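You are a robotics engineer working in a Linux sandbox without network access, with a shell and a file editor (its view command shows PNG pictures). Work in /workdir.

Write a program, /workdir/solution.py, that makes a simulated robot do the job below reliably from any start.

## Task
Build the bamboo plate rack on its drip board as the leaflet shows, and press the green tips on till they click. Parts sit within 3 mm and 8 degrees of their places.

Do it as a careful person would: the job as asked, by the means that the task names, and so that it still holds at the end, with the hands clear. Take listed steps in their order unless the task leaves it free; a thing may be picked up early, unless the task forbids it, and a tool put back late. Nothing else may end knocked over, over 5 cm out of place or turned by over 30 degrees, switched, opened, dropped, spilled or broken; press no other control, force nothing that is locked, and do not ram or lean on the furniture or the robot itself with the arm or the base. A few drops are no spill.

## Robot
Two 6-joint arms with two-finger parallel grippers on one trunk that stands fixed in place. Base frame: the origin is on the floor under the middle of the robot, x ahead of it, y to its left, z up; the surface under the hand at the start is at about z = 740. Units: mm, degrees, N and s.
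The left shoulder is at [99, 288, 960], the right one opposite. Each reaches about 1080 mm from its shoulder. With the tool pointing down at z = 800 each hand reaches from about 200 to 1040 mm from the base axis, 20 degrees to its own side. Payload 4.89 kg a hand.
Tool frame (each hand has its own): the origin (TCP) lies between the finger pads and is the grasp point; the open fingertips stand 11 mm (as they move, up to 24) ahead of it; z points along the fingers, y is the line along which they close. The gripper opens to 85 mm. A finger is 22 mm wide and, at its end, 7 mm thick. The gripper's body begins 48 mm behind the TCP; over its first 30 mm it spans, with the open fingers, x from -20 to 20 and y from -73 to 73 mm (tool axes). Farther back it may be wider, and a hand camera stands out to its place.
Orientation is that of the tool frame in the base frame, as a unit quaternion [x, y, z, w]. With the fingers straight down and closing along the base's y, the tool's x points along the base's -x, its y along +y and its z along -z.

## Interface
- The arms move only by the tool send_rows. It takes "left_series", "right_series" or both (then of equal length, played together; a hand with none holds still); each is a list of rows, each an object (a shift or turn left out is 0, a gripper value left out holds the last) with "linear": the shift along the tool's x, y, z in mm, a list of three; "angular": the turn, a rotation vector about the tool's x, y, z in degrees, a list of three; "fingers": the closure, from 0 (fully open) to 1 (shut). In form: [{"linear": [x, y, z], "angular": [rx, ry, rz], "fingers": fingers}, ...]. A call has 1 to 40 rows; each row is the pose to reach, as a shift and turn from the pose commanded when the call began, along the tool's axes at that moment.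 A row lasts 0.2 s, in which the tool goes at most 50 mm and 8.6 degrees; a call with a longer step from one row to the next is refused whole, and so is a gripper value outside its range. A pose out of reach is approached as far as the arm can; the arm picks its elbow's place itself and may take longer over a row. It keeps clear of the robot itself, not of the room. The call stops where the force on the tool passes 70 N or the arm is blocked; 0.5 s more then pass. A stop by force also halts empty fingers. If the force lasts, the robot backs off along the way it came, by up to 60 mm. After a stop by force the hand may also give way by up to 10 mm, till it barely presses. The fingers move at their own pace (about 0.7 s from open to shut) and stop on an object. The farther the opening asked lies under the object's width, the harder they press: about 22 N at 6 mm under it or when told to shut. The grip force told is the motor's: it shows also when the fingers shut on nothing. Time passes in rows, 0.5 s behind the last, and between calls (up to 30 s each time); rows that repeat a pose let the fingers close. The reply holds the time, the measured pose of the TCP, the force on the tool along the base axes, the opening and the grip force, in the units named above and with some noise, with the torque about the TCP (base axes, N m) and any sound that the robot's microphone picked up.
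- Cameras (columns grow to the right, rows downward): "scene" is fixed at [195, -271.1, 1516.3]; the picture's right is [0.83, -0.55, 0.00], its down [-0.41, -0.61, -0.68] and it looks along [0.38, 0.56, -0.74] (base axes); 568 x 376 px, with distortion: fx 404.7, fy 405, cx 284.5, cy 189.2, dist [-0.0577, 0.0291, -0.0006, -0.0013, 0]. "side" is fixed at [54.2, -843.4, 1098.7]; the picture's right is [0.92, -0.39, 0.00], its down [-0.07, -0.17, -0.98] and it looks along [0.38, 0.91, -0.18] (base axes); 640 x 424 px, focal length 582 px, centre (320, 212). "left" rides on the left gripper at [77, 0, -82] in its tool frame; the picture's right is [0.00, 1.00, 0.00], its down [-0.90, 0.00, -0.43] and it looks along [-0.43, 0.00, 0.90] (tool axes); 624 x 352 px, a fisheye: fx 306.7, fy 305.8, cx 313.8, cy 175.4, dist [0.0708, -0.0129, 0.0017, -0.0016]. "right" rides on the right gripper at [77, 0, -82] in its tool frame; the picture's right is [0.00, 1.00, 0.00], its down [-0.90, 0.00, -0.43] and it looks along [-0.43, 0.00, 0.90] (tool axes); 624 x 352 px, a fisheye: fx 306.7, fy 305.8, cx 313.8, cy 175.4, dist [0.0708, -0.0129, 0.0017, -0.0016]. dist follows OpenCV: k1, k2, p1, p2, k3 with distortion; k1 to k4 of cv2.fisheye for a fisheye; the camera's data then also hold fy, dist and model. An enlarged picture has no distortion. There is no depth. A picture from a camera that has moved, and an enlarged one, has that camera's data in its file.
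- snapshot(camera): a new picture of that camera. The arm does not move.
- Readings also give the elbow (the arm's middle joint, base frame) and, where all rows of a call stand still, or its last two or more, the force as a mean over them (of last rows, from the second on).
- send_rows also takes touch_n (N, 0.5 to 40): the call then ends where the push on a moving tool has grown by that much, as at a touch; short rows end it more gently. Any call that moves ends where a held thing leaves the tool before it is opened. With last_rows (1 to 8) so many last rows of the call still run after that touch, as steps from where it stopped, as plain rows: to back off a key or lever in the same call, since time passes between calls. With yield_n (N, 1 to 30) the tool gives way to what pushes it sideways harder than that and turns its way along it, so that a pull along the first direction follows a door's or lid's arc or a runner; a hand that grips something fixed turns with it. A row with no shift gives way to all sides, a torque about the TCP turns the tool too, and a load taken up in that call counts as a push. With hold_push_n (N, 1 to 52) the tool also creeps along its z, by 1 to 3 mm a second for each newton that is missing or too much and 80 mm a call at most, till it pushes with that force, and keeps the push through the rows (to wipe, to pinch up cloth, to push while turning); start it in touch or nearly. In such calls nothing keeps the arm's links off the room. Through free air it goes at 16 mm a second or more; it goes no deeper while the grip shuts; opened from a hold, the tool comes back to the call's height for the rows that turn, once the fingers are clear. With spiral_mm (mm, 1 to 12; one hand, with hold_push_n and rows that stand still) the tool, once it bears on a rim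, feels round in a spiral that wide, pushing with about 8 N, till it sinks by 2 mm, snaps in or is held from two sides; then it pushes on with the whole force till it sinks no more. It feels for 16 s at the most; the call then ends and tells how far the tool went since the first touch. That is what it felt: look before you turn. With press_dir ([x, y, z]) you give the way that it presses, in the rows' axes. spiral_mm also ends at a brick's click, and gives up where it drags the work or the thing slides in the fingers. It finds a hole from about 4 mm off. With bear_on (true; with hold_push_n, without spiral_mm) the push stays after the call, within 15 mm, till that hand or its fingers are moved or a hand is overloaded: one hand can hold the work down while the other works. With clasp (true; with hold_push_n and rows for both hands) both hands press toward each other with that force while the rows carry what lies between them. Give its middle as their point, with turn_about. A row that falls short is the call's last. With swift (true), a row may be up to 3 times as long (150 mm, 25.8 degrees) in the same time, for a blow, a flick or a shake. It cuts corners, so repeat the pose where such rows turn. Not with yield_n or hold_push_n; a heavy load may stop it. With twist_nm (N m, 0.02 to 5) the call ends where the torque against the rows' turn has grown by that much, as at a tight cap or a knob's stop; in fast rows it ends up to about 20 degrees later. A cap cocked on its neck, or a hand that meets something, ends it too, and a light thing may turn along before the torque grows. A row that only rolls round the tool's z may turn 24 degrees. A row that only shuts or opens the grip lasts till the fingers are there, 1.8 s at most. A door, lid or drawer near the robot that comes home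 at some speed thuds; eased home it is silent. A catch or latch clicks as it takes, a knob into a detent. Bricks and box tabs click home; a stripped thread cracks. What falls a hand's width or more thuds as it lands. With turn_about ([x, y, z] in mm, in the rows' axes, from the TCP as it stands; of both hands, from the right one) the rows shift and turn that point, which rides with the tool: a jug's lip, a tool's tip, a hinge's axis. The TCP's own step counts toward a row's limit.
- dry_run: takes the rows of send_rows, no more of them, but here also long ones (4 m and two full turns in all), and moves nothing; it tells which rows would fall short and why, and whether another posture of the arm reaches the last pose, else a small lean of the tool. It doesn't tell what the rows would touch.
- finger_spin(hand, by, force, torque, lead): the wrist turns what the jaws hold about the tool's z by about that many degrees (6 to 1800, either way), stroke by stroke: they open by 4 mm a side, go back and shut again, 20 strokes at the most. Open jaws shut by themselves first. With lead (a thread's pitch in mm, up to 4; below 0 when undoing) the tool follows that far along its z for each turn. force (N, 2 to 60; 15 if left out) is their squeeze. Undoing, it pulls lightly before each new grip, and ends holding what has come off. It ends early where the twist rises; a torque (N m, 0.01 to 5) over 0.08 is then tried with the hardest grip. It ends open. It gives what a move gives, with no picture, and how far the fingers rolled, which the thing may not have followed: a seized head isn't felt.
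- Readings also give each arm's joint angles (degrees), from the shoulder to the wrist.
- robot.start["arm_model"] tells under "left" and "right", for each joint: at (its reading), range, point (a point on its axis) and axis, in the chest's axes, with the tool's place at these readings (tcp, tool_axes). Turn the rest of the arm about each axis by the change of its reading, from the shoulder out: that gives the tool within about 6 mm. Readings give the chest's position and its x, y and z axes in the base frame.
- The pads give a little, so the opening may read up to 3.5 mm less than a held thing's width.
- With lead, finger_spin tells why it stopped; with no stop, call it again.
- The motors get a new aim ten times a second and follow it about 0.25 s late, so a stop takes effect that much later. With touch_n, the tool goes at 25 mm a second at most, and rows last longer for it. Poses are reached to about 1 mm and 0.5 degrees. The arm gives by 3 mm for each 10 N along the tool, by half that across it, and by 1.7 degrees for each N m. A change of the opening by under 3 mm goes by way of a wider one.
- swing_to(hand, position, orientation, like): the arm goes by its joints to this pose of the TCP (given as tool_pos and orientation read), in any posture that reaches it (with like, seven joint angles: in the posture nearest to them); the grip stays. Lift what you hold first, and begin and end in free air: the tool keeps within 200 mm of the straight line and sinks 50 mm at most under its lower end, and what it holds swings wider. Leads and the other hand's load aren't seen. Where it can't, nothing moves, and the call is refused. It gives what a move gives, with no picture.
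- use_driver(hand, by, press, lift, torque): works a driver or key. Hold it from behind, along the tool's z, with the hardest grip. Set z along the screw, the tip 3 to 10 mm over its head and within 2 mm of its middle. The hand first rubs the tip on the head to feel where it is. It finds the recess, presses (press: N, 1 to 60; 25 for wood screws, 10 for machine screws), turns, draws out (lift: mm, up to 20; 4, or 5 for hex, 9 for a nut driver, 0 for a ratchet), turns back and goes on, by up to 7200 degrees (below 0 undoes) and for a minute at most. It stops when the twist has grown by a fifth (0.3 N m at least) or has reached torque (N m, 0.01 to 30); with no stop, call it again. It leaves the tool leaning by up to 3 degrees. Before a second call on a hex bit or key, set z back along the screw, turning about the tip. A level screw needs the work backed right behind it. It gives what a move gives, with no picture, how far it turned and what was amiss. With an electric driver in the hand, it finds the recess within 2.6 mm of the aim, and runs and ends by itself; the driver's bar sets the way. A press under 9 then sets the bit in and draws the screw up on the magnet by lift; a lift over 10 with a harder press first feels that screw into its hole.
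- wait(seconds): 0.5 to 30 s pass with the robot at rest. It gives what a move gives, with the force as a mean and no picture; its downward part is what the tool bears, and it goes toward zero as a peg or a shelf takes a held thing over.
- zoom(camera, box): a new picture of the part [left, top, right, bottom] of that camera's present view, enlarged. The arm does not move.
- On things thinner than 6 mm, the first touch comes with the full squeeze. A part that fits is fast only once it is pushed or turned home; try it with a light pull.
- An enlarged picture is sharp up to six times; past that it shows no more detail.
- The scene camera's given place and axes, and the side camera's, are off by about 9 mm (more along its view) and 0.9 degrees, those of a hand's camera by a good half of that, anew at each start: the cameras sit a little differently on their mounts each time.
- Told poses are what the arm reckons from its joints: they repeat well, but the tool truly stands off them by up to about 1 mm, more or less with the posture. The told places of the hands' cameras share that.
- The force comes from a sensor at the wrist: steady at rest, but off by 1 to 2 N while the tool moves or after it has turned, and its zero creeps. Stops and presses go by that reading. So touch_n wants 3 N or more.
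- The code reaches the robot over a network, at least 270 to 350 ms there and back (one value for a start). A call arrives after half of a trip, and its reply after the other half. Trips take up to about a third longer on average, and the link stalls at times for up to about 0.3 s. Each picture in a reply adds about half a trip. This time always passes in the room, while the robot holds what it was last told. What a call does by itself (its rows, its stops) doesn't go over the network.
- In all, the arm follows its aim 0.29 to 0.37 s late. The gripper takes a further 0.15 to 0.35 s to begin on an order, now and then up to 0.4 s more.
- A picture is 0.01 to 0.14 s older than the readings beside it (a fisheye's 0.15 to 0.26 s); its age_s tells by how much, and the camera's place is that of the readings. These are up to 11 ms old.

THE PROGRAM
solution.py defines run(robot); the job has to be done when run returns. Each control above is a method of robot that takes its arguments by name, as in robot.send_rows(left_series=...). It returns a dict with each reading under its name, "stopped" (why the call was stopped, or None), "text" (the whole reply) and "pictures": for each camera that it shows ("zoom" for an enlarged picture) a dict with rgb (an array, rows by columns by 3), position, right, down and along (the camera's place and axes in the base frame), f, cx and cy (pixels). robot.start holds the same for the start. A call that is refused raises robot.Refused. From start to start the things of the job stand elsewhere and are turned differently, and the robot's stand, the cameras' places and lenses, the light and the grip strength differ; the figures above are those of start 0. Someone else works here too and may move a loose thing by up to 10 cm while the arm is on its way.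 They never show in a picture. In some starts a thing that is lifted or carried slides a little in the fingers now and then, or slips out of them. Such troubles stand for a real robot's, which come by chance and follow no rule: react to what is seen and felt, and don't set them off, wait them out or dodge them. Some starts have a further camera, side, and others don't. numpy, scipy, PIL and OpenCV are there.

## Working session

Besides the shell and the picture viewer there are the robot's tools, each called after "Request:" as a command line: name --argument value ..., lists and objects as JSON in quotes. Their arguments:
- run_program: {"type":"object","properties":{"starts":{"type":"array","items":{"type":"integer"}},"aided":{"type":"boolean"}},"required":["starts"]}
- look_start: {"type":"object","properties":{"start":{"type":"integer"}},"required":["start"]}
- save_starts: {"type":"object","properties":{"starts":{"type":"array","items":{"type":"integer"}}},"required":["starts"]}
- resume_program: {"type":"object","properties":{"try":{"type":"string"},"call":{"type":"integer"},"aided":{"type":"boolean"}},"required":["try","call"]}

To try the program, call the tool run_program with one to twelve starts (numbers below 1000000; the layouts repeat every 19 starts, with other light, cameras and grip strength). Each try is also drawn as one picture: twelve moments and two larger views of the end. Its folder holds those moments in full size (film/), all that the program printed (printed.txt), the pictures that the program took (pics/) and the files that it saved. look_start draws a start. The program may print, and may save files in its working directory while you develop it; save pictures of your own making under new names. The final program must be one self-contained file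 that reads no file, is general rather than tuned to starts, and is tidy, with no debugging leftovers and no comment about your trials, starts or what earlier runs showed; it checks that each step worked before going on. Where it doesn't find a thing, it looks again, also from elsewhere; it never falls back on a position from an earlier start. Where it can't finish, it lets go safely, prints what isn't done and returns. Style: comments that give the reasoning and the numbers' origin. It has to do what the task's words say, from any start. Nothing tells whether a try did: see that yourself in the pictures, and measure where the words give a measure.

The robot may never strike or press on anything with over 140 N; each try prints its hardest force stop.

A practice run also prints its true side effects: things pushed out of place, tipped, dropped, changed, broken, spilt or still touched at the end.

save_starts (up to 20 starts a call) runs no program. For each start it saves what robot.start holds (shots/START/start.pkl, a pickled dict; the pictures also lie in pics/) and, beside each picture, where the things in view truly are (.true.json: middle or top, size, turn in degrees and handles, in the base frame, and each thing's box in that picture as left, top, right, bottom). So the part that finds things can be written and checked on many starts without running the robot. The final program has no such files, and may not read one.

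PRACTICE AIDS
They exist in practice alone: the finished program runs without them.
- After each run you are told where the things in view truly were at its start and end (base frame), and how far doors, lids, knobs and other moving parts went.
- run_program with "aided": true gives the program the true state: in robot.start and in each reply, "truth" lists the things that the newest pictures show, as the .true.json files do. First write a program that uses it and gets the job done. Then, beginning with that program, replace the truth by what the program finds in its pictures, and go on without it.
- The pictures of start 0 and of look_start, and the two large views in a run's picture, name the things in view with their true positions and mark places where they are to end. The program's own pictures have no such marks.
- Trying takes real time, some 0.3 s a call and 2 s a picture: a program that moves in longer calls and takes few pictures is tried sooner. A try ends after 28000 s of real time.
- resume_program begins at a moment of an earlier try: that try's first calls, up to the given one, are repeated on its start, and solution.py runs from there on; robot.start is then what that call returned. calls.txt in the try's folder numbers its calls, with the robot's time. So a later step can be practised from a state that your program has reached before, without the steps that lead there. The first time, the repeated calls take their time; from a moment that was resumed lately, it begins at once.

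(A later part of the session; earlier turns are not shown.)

```bash
cd /workdir && cat src/a_geom.py src/b_vision.py
```

```text
"""Builds the bamboo plate rack on its drip board, in the leaflet's order.

The left hand does all the work. Its camera is calibrated first; then each part is found,
gripped, measured in the fingers, set over its measured place, felt home and checked.
Units are mm, degrees and N. A pose is a 4 x 4 matrix; a part's origin is the middle of its foot.
"""
import collections
import contextlib
import copy
import functools
import itertools

import cv2
import numpy as np
from numpy.linalg import inv, norm
from scipy.optimize import least_squares
from scipy.spatial.transform import Rotation

X, Y, Z = np.eye(3)


# ---------------------------------------------------------------- poses

def pose(place=(0, 0, 0), turn=(0, 0, 0)):
    """A pose from a place and a rotation vector."""
    T = np.eye(4)
    T[:3, :3] = cv2.Rodrigues(np.radians(np.asarray(turn, float)))[0]
    T[:3, 3] = place
    return T


def shift(x=0.0, y=0.0, z=0.0):
    return pose((x, y, z))


def spin(axis, angle):
    return pose(turn=axis * angle)


def turn_of(T):
    return Rotation.from_matrix(T[:3, :3]).as_rotvec(degrees=True)


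def carry(T, points):
    return np.asarray(points, float) @ T[:3, :3].T + T[:3, 3]


def carry_all(poses, points):
    return points @ poses[:, :3, :3].transpose(0, 2, 1) + poses[:, None, :3, 3]


def unit(v):
    return v / np.maximum(norm(v, axis=-1, keepdims=True), 1e-9)


def heading(v):
    return np.degrees(np.arctan2(v[1], v[0]))


def angle_between(a, b):
    return np.degrees(np.arccos(np.clip(unit(a) @ unit(b), -1, 1)))


def wrap(angle):
    return (angle + 180) % 360 - 180


def span(reach, step):
    """Values from -reach to reach, with 0 among them."""
    return np.linspace(-reach, reach, 2 * int(np.ceil(reach / step)) + 1)


# ---------------------------------------------------------------- shapes
# An edge is sampled as rows of six numbers: a point and the edge's direction there.

def circle(middle, radius, count=24):
    a = np.linspace(0, 2 * np.pi, count, endpoint=False)
    out = np.c_[np.cos(a), np.sin(a), 0 * a]
    return np.c_[middle + radius * out, np.cross(Z, out)]


def segment(a, b, step):
    a, b = np.array(a, float), np.array(b, float)
    count = max(1, round(norm(b - a) / step))
    along = (np.arange(count)[:, None] + 0.5) / count
    return np.c_[a + along * (b - a), np.tile(unit(b - a), (count, 1))]


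def rectangle(half_x, half_y, z, corner, step):
    """The straight parts of a rectangle with rounded corners."""
    x, y = half_x - corner, half_y - corner
    return np.vstack([segment((-x, s * half_y, z), (x, s * half_y, z), step) for s in (-1, 1)]
                     + [segment((s * half_x, -y, z), (s * half_x, y, z), step) for s in (-1, 1)])


def prism(half_side):
    """The edges of a beam 18 wide, from the corners (x, z) of one half of its side."""
    side = half_side + [(-x, z) for x, z in half_side[::-1]]
    return np.vstack([segment((x, -9, z), (x, 9, z), 3) for x, z in side]
                     + [segment((a[0], y, a[1]), (b[0], y, b[1]), 4)
                        for a, b in zip(side, side[1:] + side[:1]) for y in (-9, 9)])


class Boxes:
    """A solid of boxes (x0, x1, y0, y1, z0, z1), with the edges that show well in a picture."""

    def __init__(self, boxes, edges=()):
        boxes = np.array(boxes, float).reshape(-1, 3, 2)
        self.low, self.high = boxes.min(2), boxes.max(2)
        self.bounds = self.low.min(0), self.high.max(0)
        self.lines = np.vstack([np.zeros((0, 6)), *edges])

    def distance(self, points):
        out = np.maximum(self.low - points[..., None, :], points[..., None, :] - self.high)
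        return (norm(np.maximum(out, 0), axis=-1) + np.minimum(out.max(-1), 0)).min(-1)

    def edges(self, eye):
        return self.lines

    @functools.lru_cache(64)
    def skin(self, step=9.0):
        """Points all over the surface, closer together than a peg is thick."""
        points = []
        for low, high in zip(self.low, self.high):
            axes = [np.linspace(a, b, int(np.ceil((b - a) / step)) + 1) for a, b in zip(low, high)]
            grid = np.stack(np.meshgrid(*axes), -1).reshape(-1, 3)
            points.append(grid[((grid == low) | (grid == high)).any(1)])
        return np.vstack(points)


class Turned:
    """A solid turned about z, given by (z, radius) from its foot to its top."""

    def __init__(self, profile, edges=()):
        self.z, self.r = np.array(profile, float).T
        radius = self.r.max()
        self.bounds = np.array([-radius, -radius, 0]), np.array([radius, radius, self.z[-1]])
        self.lines = np.vstack([np.zeros((0, 6)), *edges])
        # Outward normals (radial, z) of the foot, of each cone between two rims, and of the top.
        cones = unit(np.c_[np.diff(self.z), -np.diff(self.r)])
        self.normals = np.vstack([(0, -1), cones, (0, 1)])

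    def distance(self, points):
        z = points[..., 2]
        side = np.hypot(points[..., 0], points[..., 1]) - np.interp(z, self.z, self.r)
        end = np.maximum(-z, z - self.z[-1])
        outside = np.hypot(np.maximum(side, 0), np.maximum(end, 0))
        return outside + np.minimum(np.maximum(side, end), 0)

    def edges(self, eye):
        """The outline as seen from eye, and the rims that are creased enough to show."""
        lines = [self.lines]
        for i, (z, r) in enumerate(zip(self.z, self.r)):
            rim = circle(z * Z, r, 24 if r < 15 else 60)
            sight = eye - rim[:, :3]
            outward = (sight[:, :2] * rim[:, :2]).sum(1) / r
            below, above = (np.c_[outward, sight[:, 2]] @ self.normals[i:i + 2].T > 0).T
            creased = self.normals[i] @ self.normals[i + 1] < 0.75
            lines.append(rim[below | above if creased else below ^ above])
        for i, (radial, upward) in enumerate(self.normals[1:-1]):
            # A cone's outline runs where its normal is square to the line of sight.
            cosine = ((radial * self.r[i] + upward * (self.z[i] - eye[2]))
                      / max(radial * norm(eye[:2]), 1e-9))
            if abs(cosine) < 1 and self.z[i + 1] - self.z[i] > 1:
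                for a in np.radians(heading(eye)) + np.arccos(cosine) * np.array([-1, 1]):
                    ends = [(self.r[k] * np.cos(a), self.r[k] * np.sin(a), self.z[k])
                            for k in (i, i + 1)]
                    lines.append(segment(*ends, max(1.2, (self.z[i + 1] - self.z[i]) / 24)))
        return np.vstack(lines)

    @functools.lru_cache(64)
    def skin(self, step=9.0):
        heights = np.r_[self.z, np.arange(step, self.z[-1], step)]
        return np.vstack([circle(z * Z, r, max(6, int(r)))[:, :3]
                          for z, r in zip(heights, np.interp(heights, self.z, self.r))])


class Body:
    """A thing in the room: its shape and where it is believed to be."""

    def __init__(self, name, shape, at):
        self.name, self.shape, self.at = name, shape, at

    @property
    def middle(self):
        return carry(self.at, np.add(*self.shape.bounds) / 2)

    @property
    def skin(self):
        return carry(self.at, self.shape.skin())

    def edges(self, eye):
        local = self.shape.edges(carry(inv(self.at), eye))
        return np.c_[carry(self.at, local[:, :3]), local[:, 3:] @ self.at[:3, :3].T]

    def distance(self, points, far=40.0):
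        """Distance of each point from the surface, negative inside, and far at the most."""
        local = (points - self.at[:3, 3]) @ self.at[:3, :3]
        low, high = self.shape.bounds
        near = ((local > low - far) & (local < high + far)).all(-1)
        result = np.full(near.shape, far)
        if near.any():
            result[near] = np.minimum(self.shape.distance(local[near]), far)
        return result


# The kit's dimensions, measured in close-up pictures. All holes are 8.4 wide, for tenons and
# pins of 8; the half-laps are 18.6 wide, for wood of 18.
HOLE_RADIUS = 4.2
BAR_HOLES = np.array([(-42, 0, 10), (-17, 0, 20), (17, 0, 20), (42, 0, 10)], float)
RAIL_HOLES = np.array([(38 * k, 0, 22) for k in range(-2, 3)], float)
HOLES = {'long rail': RAIL_HOLES, 'cross bar': BAR_HOLES}
BOARD_TOP = 10.8
PIN_ROWS = (-112.0, 40.0)      # along the board, from its middle toward the ring
RING_AT = 101.0
PEG_PITCH = 44.0               # in the block that the pegs come in
BLOCK_TOP = 24.0
TENON = {'short peg': 14.0, 'tall peg': 20.0}
WOODEN = (*HOLES, *TENON)

HOLE = Boxes([(-5, 5, -5, 5, -1, 0)], [circle(0 * Z, HOLE_RADIUS)])
BAR_BOXES = [(-65, 65, -9, 9, 0, 10), (-32.7, 32.7, -9, 9, 0, 20),
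             (-65, -51.3, -9, 9, 0, 20), (51.3, 65, -9, 9, 0, 20)]
RAIL_BOXES = [(-98, 98, -9, 9, 10, 22), (-66.7, 66.7, -9, 9, 0, 22),
              (-98, -85.3, -9, 9, 0, 22), (85.3, 98, -9, 9, 0, 22)]
BAR = Boxes(BAR_BOXES, [circle(hole, HOLE_RADIUS) for hole in BAR_HOLES])
RAIL = Boxes(RAIL_BOXES, [circle(hole, HOLE_RADIUS) for hole in RAIL_HOLES])
SHORT_PEG = Turned([(0, 2.8), (1.2, 4), (13.99, 4), (14, 6), (75, 6), (78, 5), (80, 0.5)])
TALL_PEG = Turned([(0, 2.8), (1.2, 4), (19.99, 4), (20, 6), (120, 6), (120.01, 4), (126.6, 4),
                   (128, 2.8)])
TIP = Turned([(0, 8.5), (13, 8.5), (16.5, 7)], [circle(0 * Z, HOLE_RADIUS)])
POT = Turned([(0, 27.85), (85, 27.85)], [circle(85 * Z, 25.7, 60)])
PIN = Turned([(0, 4), (7.5, 4), (9, 2.8)])
RING = Turned([(0, 31.9), (8.3, 31.9)], [circle(8.3 * Z, 28.6, 60)])
# The board's rim is rounded, so its edge shows 1 mm under its top.
BOARD = Boxes([(-137.7, 137.7, -74.7, 74.7, 0, 9.9)], [rectangle(137.7, 74.7, 9.9, 18, 5)])
BLOCK = Boxes([(-103, 103, -36, 36, 0, BLOCK_TOP)], [rectangle(103, 36, BLOCK_TOP, 6, 5)])
# The leaflet lies in its own x-y plane, from its lower edge up; it leans back by 30 degrees.
LEAFLET = Boxes([(0, 306, -213, 213, -8, 0)],
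                [segment((0, -210, 0), (0, 210, 0), 8)]
                + [segment((5, y, 0), (150, y, 0), 6) for y in (-212, 212)])
LEAFLET_LEAN = shift(z=2) @ spin(Y, -60)
MAT = Boxes([(-174, 174, -299, 299, 0, 0)], [rectangle(174, 299, 0, 25, 8)])

SHAPES = {'cross bar': BAR, 'long rail': RAIL, 'short peg': SHORT_PEG, 'tall peg': TALL_PEG,
          'tip': TIP, 'spoon pot': POT}
# An upright beam is measured best by its holes alone; lying any other way it needs all its edges.
OUTLINED = {**SHAPES, 'cross bar': Boxes(BAR_BOXES, [
    BAR.lines, prism([(32.7, 20), (32.7, 10), (51.3, 10), (51.3, 20), (65, 20), (65, 0)]),
    *(circle(x * X, HOLE_RADIUS) for x in BAR_HOLES[:, 0])]), 'long rail': Boxes(RAIL_BOXES, [
        RAIL.lines, prism([(66.7, 0), (66.7, 10), (85.3, 10), (85.3, 0), (98, 0), (98, 22)]),
        *(circle(x * X + 10 * Z, HOLE_RADIUS) for x in (-76, 76))])}
COUNTS = {'cross bar': 2, 'long rail': 2, 'short peg': 6, 'tall peg': 4, 'tip': 4, 'spoon pot': 1}


def part(name, at):
    return Body(name, (SHAPES if at[2, 2] > 0.9 else OUTLINED)[name], at)


def resting_poses(name):
    """The poses in which a part can lie on a level surface, in groups: upright, a quarter turn
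    of the gripping hand from that, and two such turns from it. A peg cannot stand by itself;
    held from its end, it is let go as flat as the hand can lean."""
    quarter = [90 * Y, -90 * Y]
    if name in HOLES:
        groups = [[0 * X], quarter, [90 * X, -90 * X, 180 * X]]
    else:
        groups = [quarter, [60 * Y, -60 * Y, 54 * Y, -54 * Y]] if name in TENON else [[0 * X], quarter, [180 * Y]]
    low, high = SHAPES[name].bounds
    return [[shift(z=abs(pose(turn=turn)[2, :3]) @ (high - low) / 2) @ pose(turn=turn) @ pose(-(low + high) / 2)
             for turn in group] for group in groups]


def board_set(at):
    """The drip board, its ring and its four pins."""
    return ([Body('board', BOARD, at), Body('ring', RING, at @ shift(RING_AT, 0, BOARD_TOP))]
            + [Body('pin', PIN, at @ shift(x, y, BOARD_TOP)) for x in PIN_ROWS for y in (-17, 17)])


def block_set(at):
    """The peg block and its pegs, which stand on their shoulders in two rows."""
    names = ['short peg'] * 3 + ['tall peg'] * 2
    return [Body('block', BLOCK, at)] + [
        part(name, at @ shift((k - 2) * PEG_PITCH, side * PEG_PITCH / 2, BLOCK_TOP - TENON[name]))
        for k, name in enumerate(names) for side in (1, -1)]


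def fingertip(gap):
    """How far the fingertips stand ahead of the TCP: they swing on links of 57 mm,
    from 24 mm when shut to 11 mm when open."""
    return 24 - 57 + np.sqrt(57 ** 2 - (gap / 2 - 6) ** 2)


def hand_shape(gap):
    """The gripper in the tool frame, from side views of it."""
    g, tip = gap / 2, fingertip(gap)
    knuckle = 63 + gap / 8
    boxes = [(-20, 20, -42, 42, -100, -48),       # palm
             (-38, 38, -27, 27, -200, -98), (-27, 27, -38, 38, -200, -98),    # round body
             (-55, -30, -18, 18, -120, -80),      # box on its back
             (64, 99, -13, 13, -113, -80), (38, 70, -6, 6, -125, -100)]       # camera and stalk
    for s in (-1, 1):
        boxes += [(-11, 11, s * g, s * (g + 7), tip - 38, tip),               # pad
                  (-8, 8, s * g, s * (g + 13), tip - 42, tip - 6),            # finger
                  (-14, 14, s * g, s * (g + 31), tip - 58, tip - 41),         # its joint
                  (-20, 20, s * g, s * (g + 31 + knuckle) / 2, -55, tip - 52),
                  (-20, 20, s * 20, s * knuckle, -92, -52)]
    return Boxes(boxes)


@functools.cache
def hand_skin(gap):
    """Points on the gripper, each with the room that it is to keep: 2 mm for the fingers, which
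    are placed by sight, and 6 mm for the rest."""
    skin = hand_shape(gap).skin()
    return np.c_[skin, np.where(skin[:, 2] > fingertip(gap) - 40, 2, 6)]


# ---------------------------------------------------------------- pictures

FAINT_EDGE = 3.0       # grey levels per pixel; the camera's grain stays under this


class View:
    """An enlarged picture of the hand camera (free of distortion) and where it was taken."""

    def __init__(self, picture, tool, gap, mount):
        self.rgb = cv2.GaussianBlur(picture['rgb'].astype(np.float32), (0, 0), 0.7)
        self.f, self.centre = picture['f'], np.array([picture['cx'], picture['cy']])
        self.tool, self.mount = tool, mount
        self.hand = Body('hand', hand_shape(gap), tool)
        self.fields = {}

    @property
    def camera(self):
        return self.tool @ self.mount

    @property
    def eye(self):
        return self.camera[:3, 3]

    def project(self, points):
        local = (points - self.eye) @ self.camera[:3, :3]
        return self.f * local[..., :2] / np.maximum(local[..., 2:], 1) + self.centre

    def scale(self, point):
        """Pixels per mm at a point."""
        return self.f / max((point - self.eye) @ self.camera[:3, 2], 1)

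    def on_level(self, pixels, z):
        flat = (np.asarray(pixels, float) - self.centre) / self.f
        rays = np.concatenate([flat, np.ones_like(flat[..., :1])], -1) @ self.camera[:3, :3].T
        return self.eye + rays * (z - self.eye[2]) / np.minimum(rays[..., 2:], -1e-3)

    def within(self, pixels, border=3):
< truncated lines 356-527 >
...(5, 5, 0, 0, 0, 3), reach)


def fit_in_fingers(view, body, others):
    """Fits a held part, which can only slide and turn in the plane of the pads."""
    pads, given = view.tool @ shift(z=12), body.at
    ends = carry(given, body.shape.bounds)
    lever = np.degrees(1 / norm(carry(inv(pads), ends)[:, ::2], axis=1).max())     # degrees for 1 mm
    moves = grid_of_moves(pads, span(13, 1), [0], range(-13, 27), [0], span(20, 1.3 * lever), [0])
    merits = sum(outline.merits(moves, 0.8) for outline in outlines([view], [body], others))
    best = fit([view], [body], others, pads, (0.7, 0.3, 1, 0.3, 0.5, 0.3), 1.2)
    # Mostly it has not slid, so another pose has to fit clearly better to be believed.
    doubt, places = 0.1, carry_all(moves, ends)
    for _ in range(8 if 0 < best < 1 - doubt else 0):
        k = merits.argmax()
        merits[norm(view.project(places) - view.project(places[k]), axis=-1).max(1)
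               < 2 * view.scale(body.middle)] = 0
        slid = part(body.name, moves[k] @ given)
        merit = fit([view], [slid], others, pads, (2, 0.3, 2, 0.3, 2, 0.3), 1.2)
        if merit > best + doubt:
            body.at, best, doubt = slid.at, merit, 0
    return best


# ---------------------------------------------------------------- finding things

def find_slab(view, mask, table, size, headings, allowed, open_end=False):
    """The pose of the slab whose top the mask fills best while leaving a band round it empty,
    and the contrast of the two (1 at best). With open_end, mask may go on past its +x side."""
    cell, half, band = 3.0, 220, 4
    middle = view.on_level(np.array(view.rgb.shape[1::-1]) / 2, table + size[2])
    cells = np.arange(-half, half + 1) * cell
    flat = np.stack(np.meshgrid(cells, cells, [0.0], indexing='ij'), -1)[:, :, 0]
    rows, columns = (2 * round(side / cell / 2 - 0.5) + 1 for side in size[:2])
    outer = (columns + 2 * band, rows + (1 if open_end else 2) * band)
    best = (None, -1.0)
    for angle in headings:
        points = carry(pose(middle, angle * Z), flat)
        pixels = view.project(points)
        top = sample(mask.astype(np.float32), pixels) * view.within(pixels).astype(np.float32)
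        inside = cv2.boxFilter(top, -1, (columns, rows), normalize=False)
        around = cv2.boxFilter(top, -1, outer, normalize=False,
                               anchor=(columns // 2 + band, rows // 2 + band)) - inside
        contrast = inside / (rows * columns) - around / (outer[0] * outer[1] - rows * columns)
        contrast[~allowed(points)] = -1
        peak = np.unravel_index(contrast.argmax(), contrast.shape)
        if contrast[peak] > best[1]:
            best = pose(points[peak] - size[2] * Z, angle * Z), float(contrast[peak])
    return best


def surfaces(view):
    """Masks of the bare table, the dark mat, white things and the dark wood of the peg block.

    The pale wooden table fills much of any wide view, so it is the yardstick. In any light, the
    mat is 0.55 times as bright and 0.42 less warm; the board 1.15 and -0.37; the block 0.45 and 0.29.
    """
    bright, _, warm = view.colours()
    table = (warm > np.percentile(warm, 85) - 0.1) & (bright > np.percentile(bright, 50))
    bright, warm = bright / np.median(bright[table]), warm - np.median(warm[table])
    return {'table': (warm > -0.19) & (bright > 0.3),
            'mat': (abs(warm + 0.42) < 0.16) & (bright > 0.3) & (bright < 0.78),
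            'white': (abs(warm + 0.37) < 0.16) & (bright > 0.72),
            'block': (warm > 0.15) & (bright < 0.65)}


def find_holes(view, z):
    """The middles of dark round spots, 8.4 mm wide, in wood at about height z."""
    red = view.rgb[..., 0] + 4
    width = int(13 * view.f / (view.eye[2] - z)) | 1
    around = cv2.morphologyEx(red, cv2.MORPH_CLOSE, np.ones((width, width), np.uint8))
    warm = view.colours()[2]
    holes = []
    for darkness in (0.55, 0.7, 0.4):
        contours = cv2.findContours((red < darkness * around).astype(np.uint8), cv2.RETR_LIST,
                                    cv2.CHAIN_APPROX_NONE)[0]
        for contour in contours:
            if not 8 <= len(contour) <= 4 * width:
                continue
            rim = view.on_level(contour[:, 0], z)
            middle = rim.mean(0)
            radii = norm(rim - middle, axis=1)
            wood = sample(warm, view.project(circle(middle, 6.5)[None, :, :3]))
            if (2.6 < radii.mean() < 5 and radii.std() < 0.8 and np.median(wood) > 0.3
                    and all(norm(middle - hole) > 5 for hole in holes)):
                holes.append(middle)
    return holes


def find_beams(view, table):
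    """Cross bars and rails that stand as they will in the rack, told by their rows of holes."""
    holes = np.array(find_holes(view, table + 21)).reshape(-1, 3)
    found = []
    for name, pattern in HOLES.items():
        for a, b in itertools.combinations(holes, 2):
            # The second hole from each end: these lie in the top face of either part.
            if abs(norm(b - a) + 2 * pattern[1, 0]) > 3:
                continue
            at = pose((*(a + b)[:2] / 2, table), heading(b - a) * Z)
            expected = view.on_level(view.project(carry(at, pattern)), table + 21)
            met = norm(expected[:, None] - holes, axis=-1).min(1) < 3
            body = part(name, at)
            # A hole on a notch's floor may be hidden; a rail needs all five to be told from a shifted one.
            if (met.sum() >= (5 if name == 'long rail' else 3)
                    and all(other.distance(body.middle[None])[0] > 3 for other in found)
                    and fit([view], [part(name, at)], [], at, (5, 5, 5, 0, 1, 3)) > 0.6):
                fit_on_table(view, [body], [])
                found.append(body)
    return found


def hole_pixels(view, beam):
    """Where the middle of each hole of a beam shows, measured singly; nan for a hidden one."""
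    pixels = []
    for middle in HOLES[beam.name]:
        hole = Body('hole', HOLE, beam.at @ pose(middle))
        clear = fit([view], [hole], [], hole.at, (2, 2, 0, 0, 0, 0), 1.5) > 0.7
        pixels.append(view.project(hole.at[:3, 3]) if clear else (np.nan, np.nan))
    return np.array(pixels)


def green_patches(view):
    """Outlines of the patches of the kit's strong green (0.45; the mat has about 0.06)."""
    mask = cv2.morphologyEx(np.uint8(view.colours()[1] > 0.22), cv2.MORPH_OPEN, np.ones((3, 3)))
    for contour in cv2.findContours(mask, cv2.RETR_EXTERNAL, cv2.CHAIN_APPROX_NONE)[0]:
        if view.within(contour[:, 0], 1).all():
            yield cv2.convexHull(contour)[:, 0].astype(np.float32)


def silhouette(view, body):
    rims = np.vstack([circle(z * Z, r)[:, :3] for z, r in zip(body.shape.z, body.shape.r)])
    return cv2.convexHull(view.project(carry(body.at, rims)).astype(np.float32))[:, 0]


def centroid(polygon):
    m = cv2.moments(polygon)
    return np.array([m['m10'], m['m01']]) / max(m['m00'], 1e-6)


def find_green(view, table):
    """Tips and the pot: green patches that have their size and outline."""
    found = []
    for patch in green_patches(view):
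        for name in ('tip', 'spoon pot'):
            half = SHAPES[name].z[-1] / 2
            spot = view.on_level(centroid(patch), table + half)
            body = part(name, pose(spot - half * Z))
            body.at[:3, 3] += spot - view.on_level(centroid(silhouette(view, body)), table + half)
            model = silhouette(view, body)
            shared = cv2.intersectConvexConvex(patch, model)[0]
            if shared > 0.7 * max(cv2.contourArea(patch), cv2.contourArea(model)):
                if fit_on_table(view, [body], [], reach=half / 4) > 0.5:
                    found.append(body)
    return found


# ---------------------------------------------------------------- finding a fallen part

class Traces:
    """What a view tells of a missing part, pixel by pixel: 1 where its colour shows and nothing
    known accounts for that, -1 where another colour shows and nothing known can hide it."""

    def __init__(self, view, name, known, table_tint):
        bright, green, _ = view.colours()
        if name in WOODEN:
            like = (view.yellowness() - table_tint - 0.025) / 0.07 * (green < 0) * (bright > 30)
        else:
            like = (green - 0.14) / 0.12
        like = np.clip(like, 0, 1)
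        parts = [body for body in known if body.name in SHAPES]
        alike = [body for body in known if body.name == 'leaflet'
                 or body in parts and (body.name in WOODEN) == (name in WOODEN)]
        skin = view.hand.shape.skin()
        fingers = [carry(view.tool, skin[(skin[:, 2] > -47) & (side * skin[:, 1] > 0)]) for side in (-1, 1)]
        self.view, self.name = view, name
        self.map = np.float32(like * (1 - view.covered_by(body.skin for body in alike))
                              - (1 - like) * (1 - view.covered_by(fingers + [body.skin for body in parts])))
        self.map[[0, -1]] = self.map[:, [0, -1]] = -0.2      # stands for all outside the picture
        # The picture with all else blacked out has no shadows or other edges to mislead a search.
        self.cutout = copy.copy(view)
        self.cutout.rgb, self.cutout.fields = view.rgb * np.float32(like ** 2)[..., None], {}

    def at(self, points):
        pixels = self.view.project(points)
        return np.vstack([sample(self.map, rows) for rows in np.array_split(pixels, len(pixels) // 9999 + 1)])

    def spots(self, level):
        """The middles of the patches that are no mere slivers, the largest first."""
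        scale = self.view.f / (self.view.eye[2] - level)
        thin, wide = (cv2.getStructuringElement(cv2.MORPH_ELLIPSE, (int(mm * scale) | 1,) * 2) for mm in (4, 24))
        mask = cv2.morphologyEx(np.uint8(self.map > 0.3), cv2.MORPH_OPEN, thin)
        count, labels = cv2.connectedComponents(cv2.dilate(mask, wide))
        patches = [np.argwhere((labels == k) & (mask > 0))[:, ::-1] for k in range(1, count)]
        sides = np.sort(np.ptp(SHAPES[self.name].bounds, axis=0))
        return [self.view.on_level(patch.mean(0), level) for patch in sorted(patches, key=len, reverse=True)
                if len(patch) > 0.15 * sides[1] * sides[2] * scale ** 2]


def support(traces, points, poses):
    """For each pose of a part's points, how well they lie on its traces: from -1 to 1."""
    return np.mean([each.at(carry_all(poses, points)).mean(1) for each in traces], axis=0)


def rough_frames(traces, spot, table, known):
    """Poses of a part's middle that lie along its traces, one for each way round it may be."""
    name, random = traces[0].name, np.random.default_rng(0)
    half = np.sort(np.ptp(SHAPES[name].bounds, axis=0))[::-1] / 2
    # Of points strewn all round the spot, those are kept that some view has a trace of, that no
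    # view denies and that lie in nothing else.
    cloud = random.uniform((-1, -1, 0), 1, (500, 500, 3)) * (half[0] + 50, half[0] + 50, 170)
    cloud += (*spot[:2], table)
    signs = np.array([each.at(cloud) for each in traces])
    cloud = cloud[(signs.min(0) > -0.3) & (signs.sum(0) > 0.9)]
    cloud = cloud[np.min([body.distance(cloud) for body in known], axis=0) > 0]
    if len(cloud) < 10:
        return []
    weights = sum(each.at(cloud[:, None])[:, 0] for each in traces) ** 4
    cloud = random.choice(cloud, 300, p=weights / weights.sum())
    core = random.uniform(-1, 1, (150, 3)) * half * (1, 0.7, 0.7)

    def best_of(frames):
        """The part has to lie on the traces, and to take in as many of the points as it can."""
        inside = (abs(carry_all(inv(frames), cloud)) < half + 2).all(-1).mean(1)
        return frames[np.argmax(support(traces, core, frames) + inside)]

    rough = best_of(np.array([
        pose(a + random.uniform(0, half[0]) * unit(b - a), heading(b - a) * Z)
        @ spin(Y, angle_between(b - a, Z) - 90) for a, b in random.choice(cloud, (3000, 2))]))
    for mm in (4, 2, 1):
        trials = random.normal(size=(600, 6)) * mm * (2, 1, 1, 0, 57 / half[0], 57 / half[0])
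        rough = best_of(moves_of(rough, trials) @ rough)
    if name in HOLES:
        return [rough @ spin(X, roll) for roll in range(0, 360, 45)]
    # A tip or the pot is too stubby for its axis to be sure.
    turns = [] if name in TENON else [(0, 0), (0, 180), *((yaw, 90) for yaw in range(0, 360, 30))]
    return ([rough @ spin(Y, 90), rough @ spin(Y, -90)]
            + [pose(rough[:3, 3], yaw * Z) @ spin(Y, tilt) for yaw, tilt in turns])


def recognise(traces, spot, table, known):
    """The part near the spot, in the pose that fits several views best; None if none fits well."""
    views, cutouts = zip(*((each.view, each.cutout) for each in traces))
    name = traces[0].name
    shape = OUTLINED[name]
    centre, half = pose(np.mean(shape.bounds, axis=0)), np.ptp(shape.bounds, axis=0) / 2
    # Shifts and turns that move the part's rim by 1 mm; lengthwise it may be off much farther.
    unit_move = np.r_[1, 1, 1, [np.degrees(1 / norm(np.delete(half, k))) for k in range(3)]]
    lengthwise = np.outer(span(8, 0.3), np.eye(6)[half.argmax()])
    scatter = np.vstack([lengthwise, np.random.default_rng(0).normal(size=(1000, 6)) * unit_move])
    skin = shape.skin(half.min() / 1.5)
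    best, most = None, 0.0
    for frame in rough_frames(traces, spot, table, known):
        body = Body(name, shape, frame @ inv(centre))
        for step, trials, pictures in ((2, 2 * scatter, cutouts), (1.2, 1.2 * scatter, cutouts),
                                       (0.7, 2.5 * lengthwise, views)):
            moves = moves_of(body.at @ centre, trials)
            edges = sum(outline.merits(moves, step) for outline in outlines(pictures, [body], known))
            merits = support(traces, skin, moves @ body.at) + edges / len(views)
            body.at = moves[merits.argmax()] @ body.at
            play = unit_move / 2 if pictures is views else 3 * unit_move
            fit(pictures, [body], known, body.at @ centre, play, 2 * step)
        colour = support(traces, skin, body.at[None])[0]
        if colour < 0.15 or any(other.distance(body.middle[None])[0] < 1
                                for other in known if other.name != 'ring'):
            continue
        # The arm is off by up to 1 mm, differently in each view, so each view judges by itself.
        counts = np.array([len(Outline(view, [body], known).points) + 1 for view in views])
        agreement = np.average([fit([view], [copy.copy(body)], known, body.at @ centre, play, 1.2)
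                                for view in views], weights=counts)
        # Each edge point that is met counts for a pose and each one missed against it: the pot's
        # mouth and a tip's hole tell which way up they are.
        merit = 2 * colour + (agreement - 0.5) * counts.sum() / 300
        if agreement > 0.55 and merit > most:
            best, most = body, merit
    return best and part(name, shift(z=np.clip(table - best.skin[:, 2].min(), 0, 1)) @ best.at)
```

```bash
cd /workdir && sed -n 30,215p src/b_vision.py
```

```text
    def scale(self, point):
        """Pixels per mm at a point."""
        return self.f / max((point - self.eye) @ self.camera[:3, 2], 1)

    def on_level(self, pixels, z):
        flat = (np.asarray(pixels, float) - self.centre) / self.f
        rays = np.concatenate([flat, np.ones_like(flat[..., :1])], -1) @ self.camera[:3, :3].T
        return self.eye + rays * (z - self.eye[2]) / np.minimum(rays[..., 2:], -1e-3)

    def within(self, pixels, border=3):
        return ((pixels > border) & (pixels < np.array(self.rgb.shape[1::-1]) - 1 - border)).all(-1)

    def shows(self, points, bodies, own=()):
        """Which points are in the picture and hidden neither by the hand nor by a body."""
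        return self.within(self.project(points)) & in_sight(points, self.eye,
                                                            [self.hand, *bodies], own)

    def colours(self):
        """Brightness, greenness and warmth (red over blue); the last two ignore the exposure."""
        r, g, b = cv2.split(self.rgb + 4)
        return (r + g + b) / 3, (g - np.maximum(r, b)) / g, np.log(r / b)

    def yellowness(self):
        """A mix of the hues in which bamboo stands 0.14 above the table, the block and the mat."""
        r, g, b = cv2.split(cv2.GaussianBlur(self.rgb, (0, 0), 1) + 4)
        return np.log(g / b) - 0.7 * np.log(r / g)

    def edge_field(self, blur):
        """The edges' directions, as doubled angles so that either side may be the brighter one."""
        if blur not in self.fields:
            smooth = cv2.GaussianBlur(self.rgb, (0, 0), blur)
            dx, dy = (cv2.Sobel(smooth, -1, *d) * (blur + 0.7) / 8 for d in ((1, 0), (0, 1)))
            field = np.dstack([(dx * dx - dy * dy).sum(-1), 2 * (dx * dy).sum(-1)])
            self.fields[blur] = field / ((dx * dx + dy * dy).sum(-1)[..., None] + (3 * FAINT_EDGE) ** 2)
        return self.fields[blur]

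    def covered_by(self, clouds):
        """A mask of the hulls of some clouds of points."""
        mask = np.zeros(self.rgb.shape[:2], np.float32)
        for points in clouds:
            pixels = np.clip(self.project(points), -9999, 9999).round().astype(np.int32)
            cv2.fillConvexPoly(mask, cv2.convexHull(pixels), 1)
        return cv2.dilate(mask, np.ones((5, 5)))


def in_sight(points, eye, bodies, own=()):
    """Which points can be seen from eye. They may lie on the surface of the bodies in own."""
    length = norm(eye - points, axis=-1)[:, None] - 35      # stop short of the camera's own case
    steps = np.minimum(np.r_[0.7, 1.5, 3, np.arange(5, 150, 4.0)], length)
    steps = np.c_[steps, np.maximum(length - np.arange(0, 110, 5.0), 5)]
    rays = points[:, None] + steps[..., None] * unit(eye - points)[:, None]
    seen = np.ones(len(points), bool)
    for body in {*bodies, *own}:
        seen &= body.distance(rays, far=1.0).min(1) > (-0.1 if body in own else 0.3)
    return seen


def sample(image, pixels):
    pixels = np.ascontiguousarray(pixels, np.float32)
    return cv2.remap(image, pixels, None, cv2.INTER_LINEAR, borderMode=cv2.BORDER_REPLICATE)


class Outline:
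    """The edges of some bodies that a view should show, to be matched to the picture's edges."""

    def __init__(self, view, bodies, others=()):
        lines = np.vstack([body.edges(view.eye) for body in bodies])
        seen = view.shows(lines[:, :3], others, bodies)
        self.view, self.share = view, seen.mean()
        self.points = lines[seen, :3]
        self.pixels = view.project(self.points)
        self.along = unit(view.project(self.points + 0.1 * lines[seen, 3:]) - self.pixels)
        self.across = self.along[:, ::-1] * (1, -1)
        self.usable = len(self.points) >= 14
        self.scale = view.scale(self.points.mean(0)) if self.usable else 1.0

    def offsets(self, reach):
        """For each point, how far across (px) the picture's edge lies, and how strong it is."""
        steps = span(reach + 1, 0.5)
        line = self.pixels[:, None] + steps[:, None] * self.across[:, None]
        colour = sum(sample(self.view.rgb, line + k * self.along[:, None]) for k in (-1, 0, 1)) / 3
        slope = norm(colour[:, 2:] - colour[:, :-2], axis=-1) / (steps[2] - steps[0])
        slope = cv2.GaussianBlur(slope, (5, 1), 1.0)
        left, mid, right = slope[:, :-2], slope[:, 1:-1], slope[:, 2:]
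        steps = steps[2:-2]
        merit = mid * ((mid >= left) & (mid >= right)) * np.exp(-(steps / reach) ** 2)
        best = np.arange(len(merit)), merit.argmax(1)
        bend = np.maximum(2 * mid[best] - left[best] - right[best], 1e-6)
        between = np.clip((right[best] - left[best]) / (2 * bend), -1, 1) * (steps[1] - steps[0])
        return steps[best[1]] + between, mid[best] * (merit[best] > 0)

    def agreement(self):
        """The share of the points that have an edge where they should."""
        if not self.usable:
            return 0.0
        slack = max(0.8, 0.3 * self.scale)
        offset, strength = self.offsets(3 * slack)
        return float(np.mean((abs(offset) < slack) & (strength > FAINT_EDGE)))

    def merits(self, moves, step):
        """For many rigid moves, about step mm apart, how well each lays the outline on edges."""
        field = self.view.edge_field(max(0.6, round(step * self.scale) / 2))
        nx, ny = self.across.T
        wanted = np.c_[nx * nx - ny * ny, 2 * nx * ny]
        merits = []
        for batch in np.array_split(moves, len(moves) // 1000 + 1):
            match = (sample(field, self.view.project(carry_all(batch, self.points))) * wanted).sum(-1)
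            merits.append((np.maximum(match, 0) ** 2).mean(1))
        return np.concatenate(merits)


def move_bodies(bodies, move):
    for body in bodies:
        body.at = move @ body.at


def moves_of(frame, values):
    """Rigid moves, from rows of three shifts along and three turns about the axes of frame."""
    moves = np.tile(np.eye(4), (len(values), 1, 1))
    moves[:, :3, 3] = values[:, :3]
    moves[:, :3, :3] = Rotation.from_rotvec(values[:, 3:], degrees=True).as_matrix()
    return frame @ moves @ inv(frame)


def grid_of_moves(frame, *ranges):
    return moves_of(frame, np.array(list(itertools.product(*ranges)), float))


def outlines(views, bodies, others):
    return [outline for outline in (Outline(view, bodies, others) for view in views) if outline.usable]


def search(views, bodies, others, moves, step):
    """Moves the bodies by the best of the given moves."""
    merits = [outline.merits(moves, step) for outline in outlines(views, bodies, others)]
    if merits:
        move_bodies(bodies, moves[sum(merits).argmax()])


def fit(views, bodies, others, frame, play, reach=2.0):
    """Moves the bodies, as one, until their edges lie on the pictures'; gives the agreement.

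    play tells how far they may be off: three shifts along and three turns about frame's axes.
    """
    play, total = np.array(play, float), np.zeros(6)
    for narrowing in (1, 0.7, 0.4, 0.25, 0.2):
        rows = []
        for outline in outlines(views, bodies, others):
            window = max(2.0, reach * narrowing * outline.scale)
            local = carry(inv(frame), outline.points)
            slopes = [((outline.view.project(carry(frame @ pose(d[:3], d[3:]), local)) - outline.pixels)
                       * outline.across).sum(1) * 100 for d in np.diag(play) / 100]
            # Neighbouring points share their errors, so a view counts as 15 measurements at
            # most, each good to 0.4 px or, as the shapes are no truer, 0.1 mm.
            trust = min(15 / len(local), 0.25) / max(0.4, 0.1 * outline.scale) ** 2
            rows.append(np.column_stack(np.broadcast_arrays(*outline.offsets(window), window, trust, *slopes)))
        if not rows:
            return 0.0
        rows = np.vstack(rows)
        (offset, strength, window, trust), slopes, step = rows.T[:4], rows[:, 4:], np.zeros(6)
        for tolerance in (1, 0.6, 0.4, 0.3):
            miss = (offset - slopes @ step) / (tolerance * window)
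            weight = trust * np.minimum(strength / (4 * FAINT_EDGE), 1) ** 2 / (1 + miss ** 2) ** 2
            step = np.linalg.solve(slopes.T * weight @ slopes + np.eye(6),
                                   slopes.T * weight @ offset - total)
        total += step
        move_bodies(bodies, frame @ pose((step * play)[:3], (step * play)[3:]) @ inv(frame))
    return float(np.mean([outline.agreement() for outline in outlines(views, bodies, others)] or 0))


def fit_on_table(view, bodies, others, reach=2.0, roam=0.0, twist=0.0):
    """Fits things that can only slide and turn flat, after a search of roam mm and twist degrees."""
    def frame():
        return pose(np.mean([body.middle for body in bodies], axis=0))

    while roam > reach:
        step = np.clip(roam / 10, 0.7, 5)
        moves = grid_of_moves(frame(), span(roam, step), span(roam, step), [0], [0], [0],
                              span(twist, min(step, 3)))
        search([view], bodies, others, moves, step)
        roam, twist = step, min(twist, 3)
    return fit([view], bodies, others, frame(), (5, 5, 0, 0, 0, 3), reach)


def fit_in_fingers(view, body, others):
    """Fits a held part, which can only slide and turn in the plane of the pads."""
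```

```bash
cd /workdir && cat src/c_arm.py
```

```text
# ---------------------------------------------------------------- the arm

DOWN = spin(Y, 180)            # fingers down, closing along y, the camera on the robot's side
OPEN = 85.0
AT_EASE = (540, 200)           # ahead of the left shoulder, at half the arm's reach


class Mishap(Exception):
    """A step did not work; the hand is made safe and the step is tried again."""


def must(stop):
    if stop:
        raise Mishap(stop)


class Arm:
    """One arm: moves through poses of the base frame, and the latest readings."""

    def __init__(self, robot, side):
        self.robot, self.side, self.reply = robot, side, robot.start
        self.aim = self.measured       # rows count from the commanded pose, so that is tracked

    def reading(self, name):
        return np.array(self.reply[f'{self.side}_{name}'], float)

    @property
    def measured(self):
        turn = Rotation.from_quat(self.reading('orientation')).as_rotvec(degrees=True)
        return pose(self.reading('tool_pos'), turn)

    @property
    def gap(self):
        return float(self.reading('finger_gap'))

    @property
    def heard_snap(self):
        return any(word in self.reply['text'] for word in ('snap', 'click'))

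    def play(self, poses, gap=None, gap_from=0, **options):
        """Sends poses as rows, in as many calls as it takes, and sets the fingers from row gap_from
        on; gives the reason of a stop, if any."""
        done = 0
        while done < len(poses):
            rows = []
            for target in poses[done:done + 40]:
                step = inv(self.aim) @ target
                if rows and norm(turn_of(step)) > 165:     # a rotation vector flips at half a turn
                    break
                rows.append({'linear': step[:3, 3].tolist(), 'angular': turn_of(step).tolist()})
                if gap is not None and done + len(rows) > gap_from:
                    rows[-1]['fingers'] = float(np.clip(1 - gap / OPEN, 0, 1))
            try:
                self.reply = self.robot.send_rows(**{f'{self.side}_series': rows}, **options)
            except self.robot.Refused as refusal:
                return f'a move was refused ({refusal})'
            done += len(rows)
            self.aim = self.measured if self.reply['stopped'] else poses[done - 1]
            if self.reply['stopped']:
                return self.reply['stopped']
        return None

    def slide(self, by, speed=150.0, rest=0, **options):
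        """Goes straight by a vector at speed mm/s (a row lasts 0.2 s), then stays for rest rows."""
        count = max(1, int(np.ceil(norm(by) / (0.2 * speed))))
        poses = [pose(np.multiply(by, k / count)) @ self.aim for k in range(1, count + 1)]
        return self.play(poses + poses[-1:] * rest, **options)

    def grip(self, gap):
        self.play([self.aim], gap)

    def wait(self):
        self.reply = self.robot.wait(seconds=0.5)

    def settle(self, goal, point, slack, twist_slack):
        """Brings a point of the tool frame to within slack mm of where the pose goal has it.

        The joints stick on moves of under a millimetre, so each try takes a short run-up.
        """
        pivot, asked = pose(carry(goal, point)), goal
        for _ in range(5):
            must(self.play([pivot @ pose((1.5 * k, 1.5 * k, k), 0.7 * k * Z) @ inv(pivot) @ asked
                            for k in (2, 2, 1, 0, 0)]))
            miss = carry(goal, point) - carry(self.measured, point)
            twist = turn_of(goal @ inv(self.measured))[2]
            if norm(miss[:2]) < slack and abs(twist) < twist_slack:
                break
            asked = pivot @ pose(0.7 * miss, 0.8 * twist * Z) @ inv(pivot) @ asked


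class Linkage:
    """The left arm's posture for a pose of the tool, in closed form, elbow up."""

    def __init__(self, start):
        model = start['arm_model']['left']
        points = np.array(model['point']) + start['chest position']
        axes = np.array(model['axis'])
        self.base, sideways = points[0], axes[1]
        self.upper = norm(np.cross(points[3] - points[1], sideways))
        self.fore = norm(np.cross(points[4] - points[3], sideways))
        self.offset = (self.base - points[5]) @ sideways
        self.link = (points[6] - points[5]) @ axes[5]
        wrist = points[5] + self.link * axes[5]
        self.length = norm(np.add(model['tcp'], start['chest position']) - wrist)
        self.roll_limit = model['range'][6][1] - 6

    def posture(self, tool):
        """The hand's heading as the joints count it (not wrapped) and balls (x, y, z, radius) that
        cover the arm; None where the arm would be at a limit or near a singular posture."""
        along = tool[:3, 2]
        wrist = tool[:3, 3] - self.length * along
        out = wrist - self.base
        if norm(out[:2]) < 2 * self.offset:
            return None
        bearing = heading(out) + np.degrees(np.arcsin(self.offset / norm(out[:2])))
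        forward, sideways = spin(Z, bearing)[:3, :2].T
        link = unit(np.cross(along, sideways))
        corner = wrist - self.link * link
        far, high = (corner - self.base) @ forward, (corner - self.base)[2]
        bend = np.arccos(np.clip((far ** 2 + high ** 2 - self.upper ** 2 - self.fore ** 2)
                                 / (2 * self.upper * self.fore), -1, 1))
        roll = heading((-link @ tool[:3, 0], -link @ tool[:3, 1]))
        if not (22 < np.degrees(bend) < 155 and abs(roll) < self.roll_limit
                and abs(along @ sideways) < 0.87 and link @ forward > 0 and link[2] > -0.8):
            return None
        lean = np.arctan2(far, high) - np.arctan2(self.fore * np.sin(bend),
                                                  self.upper + self.fore * np.cos(bend))
        elbow = self.base + self.upper * (np.sin(lean) * forward + np.cos(lean) * Z)
        # The forearm runs 13 cm to the left of the hand, and the motor at its end stands out more.
        motor = corner + self.offset * sideways
        balls = [(wrist, 52), (wrist + 45 * along, 45), (corner, 55), (motor + 12 * sideways, 48),
                 ((motor + corner) / 2, 48), ((motor + elbow) / 2, 48), (elbow, 72)]
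        return bearing + roll, np.array([(*middle, radius) for middle, radius in balls])


def attitude(yaw, lean=(0, 0, 0)):
    """The hand pointing down, turned to yaw, then tipped by a level rotation vector."""
    return pose(turn=lean) @ spin(Z, yaw) @ DOWN


def yaw_and_lean(tool):
    lean = unit(np.cross(-Z, tool[:3, 2])) * angle_between(-Z, tool[:3, 2])
    return heading((pose(turn=-lean) @ tool @ DOWN)[:3, 0]), lean


class Planner:
    """Keeps the hand, the arm and a held part off the bodies of the room."""

    def __init__(self, start):
        self.linkage = Linkage(start)
        self.bodies = []

    def clearance(self, tool, gap, load=None, floor=-2.0):
        """Room to spare at a pose, beyond what the hand keeps, 2.5 mm for the load (points in the
        tool frame) and 12 mm for the arm; under floor it is not worked out exactly. A posture too
        near the arm's limits counts as 3 mm too close."""
        posture = self.linkage.posture(tool)
        spare, balls = (20.0, posture[1]) if posture else (-3.0, np.zeros((0, 4)))
        hand = hand_skin(round(gap))
        if load is not None:
            hand = np.vstack([hand, np.c_[load, np.full(len(load), 2.5)]])
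        points = carry(tool, hand[:, :3])
        low, high = points.min(0), points.max(0)
        for body in self.bodies:
            if spare < floor:
                break
            middle, size = body.middle, norm(np.subtract(*body.shape.bounds)) / 2
            if (norm(balls[:, :3] - middle, axis=1) < size + 110).any():
                spare = min(spare, (body.distance(balls[:, :3], 110.0) - balls[:, 3] - 12).min())
            if norm(middle - np.clip(middle, low, high)) < size + 26:
                spare = min(spare, (body.distance(points, 26.0) - hand[:, 3]).min())
        return spare

    def line(self, start, goal, speed):
        """Rows from start to goal. The hand turns the way its last joint allows, which may be the
        long way round, by 8 degrees a row at most, and the first and last rows are short."""
        ends = []
        for tool in (start, goal):
            yaw, lean = yaw_and_lean(tool)
            posture = self.linkage.posture(tool)
            counted = posture[0] if posture else heading(tool[:3, 3] - self.linkage.base) + 12
            ends.append(np.r_[tool[:3, 3], counted + wrap(yaw - counted), lean])
        change = ends[1] - ends[0]
        count = int(np.ceil(max(norm(change[:3]) / (0.2 * speed),
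                                (abs(change[3]) + norm(change[4:])) / 8)))
        parts = np.r_[(np.arange(count) + 0.5) / max(count, 1), 1]
        return [pose(v[:3]) @ attitude(v[3], v[4:]) for v in ends[0] + parts[:, None] * change]

    def raised(self, tool, level):
        """A pose lifted to a level. At long reach the arm has to draw back as it rises."""
        for back in range(0, 200, 20):
            over = shift(-back, 0, max(level - tool[2, 3], 0)) @ tool
            if level <= tool[2, 3] or self.linkage.posture(shift(10) @ over):
                break
        return over

    def route(self, start, goal, gap, load=None):
        """The lowest way of the form up, across, down that is clear; None if there is none."""
        ends = [self.clearance(tool, gap, load, -np.inf) for tool in (start, goal)]
        low = min(start[2, 3], goal[2, 3])

        def clear(a, b, wanted):
            return all(self.clearance(tool, gap, load, wanted(tool)) >= wanted(tool)
                       for tool in self.line(a, b, 100))

        def ample(tool):
            # The arm lags and cuts corners, so more room is asked on the way than at its ends.
            return min(12, max(min(ends), 0) + 6, *(end - 1 + norm((tool - at)[:3, 3]) / 8
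                                                    for end, at in zip(ends, (start, goal))))

        for detour, level in itertools.product((False, True), low + np.arange(0, 330, 25)):
            stops = [self.raised(tool, level) for tool in (start, goal)]
            if detour:      # the hand does its turning where the arm is at ease
                stops[1:1] = [pose((*AT_EASE, level), turn_of(tool)) for tool in stops]
            # Above all the parts only the wall and the leaflet are left, which no height gets round.
            wanted = ample if level <= low + 200 else lambda _: min(*ends, 0) - 1
            if (all(clear(a, b, wanted) for a, b in zip(stops, stops[1:]))
                    and clear(start, stops[0], lambda _: min(ends[0], 0) - 1)
                    and clear(stops[-1], goal, lambda _: min(ends[1], 0) - 1)):
                stops = [start, *stops, goal]
                return [row for a, b in zip(stops, stops[1:]) if not np.allclose(a, b)
                        for row in self.line(a, b, 230 if load is None else 160)]
        return None
```

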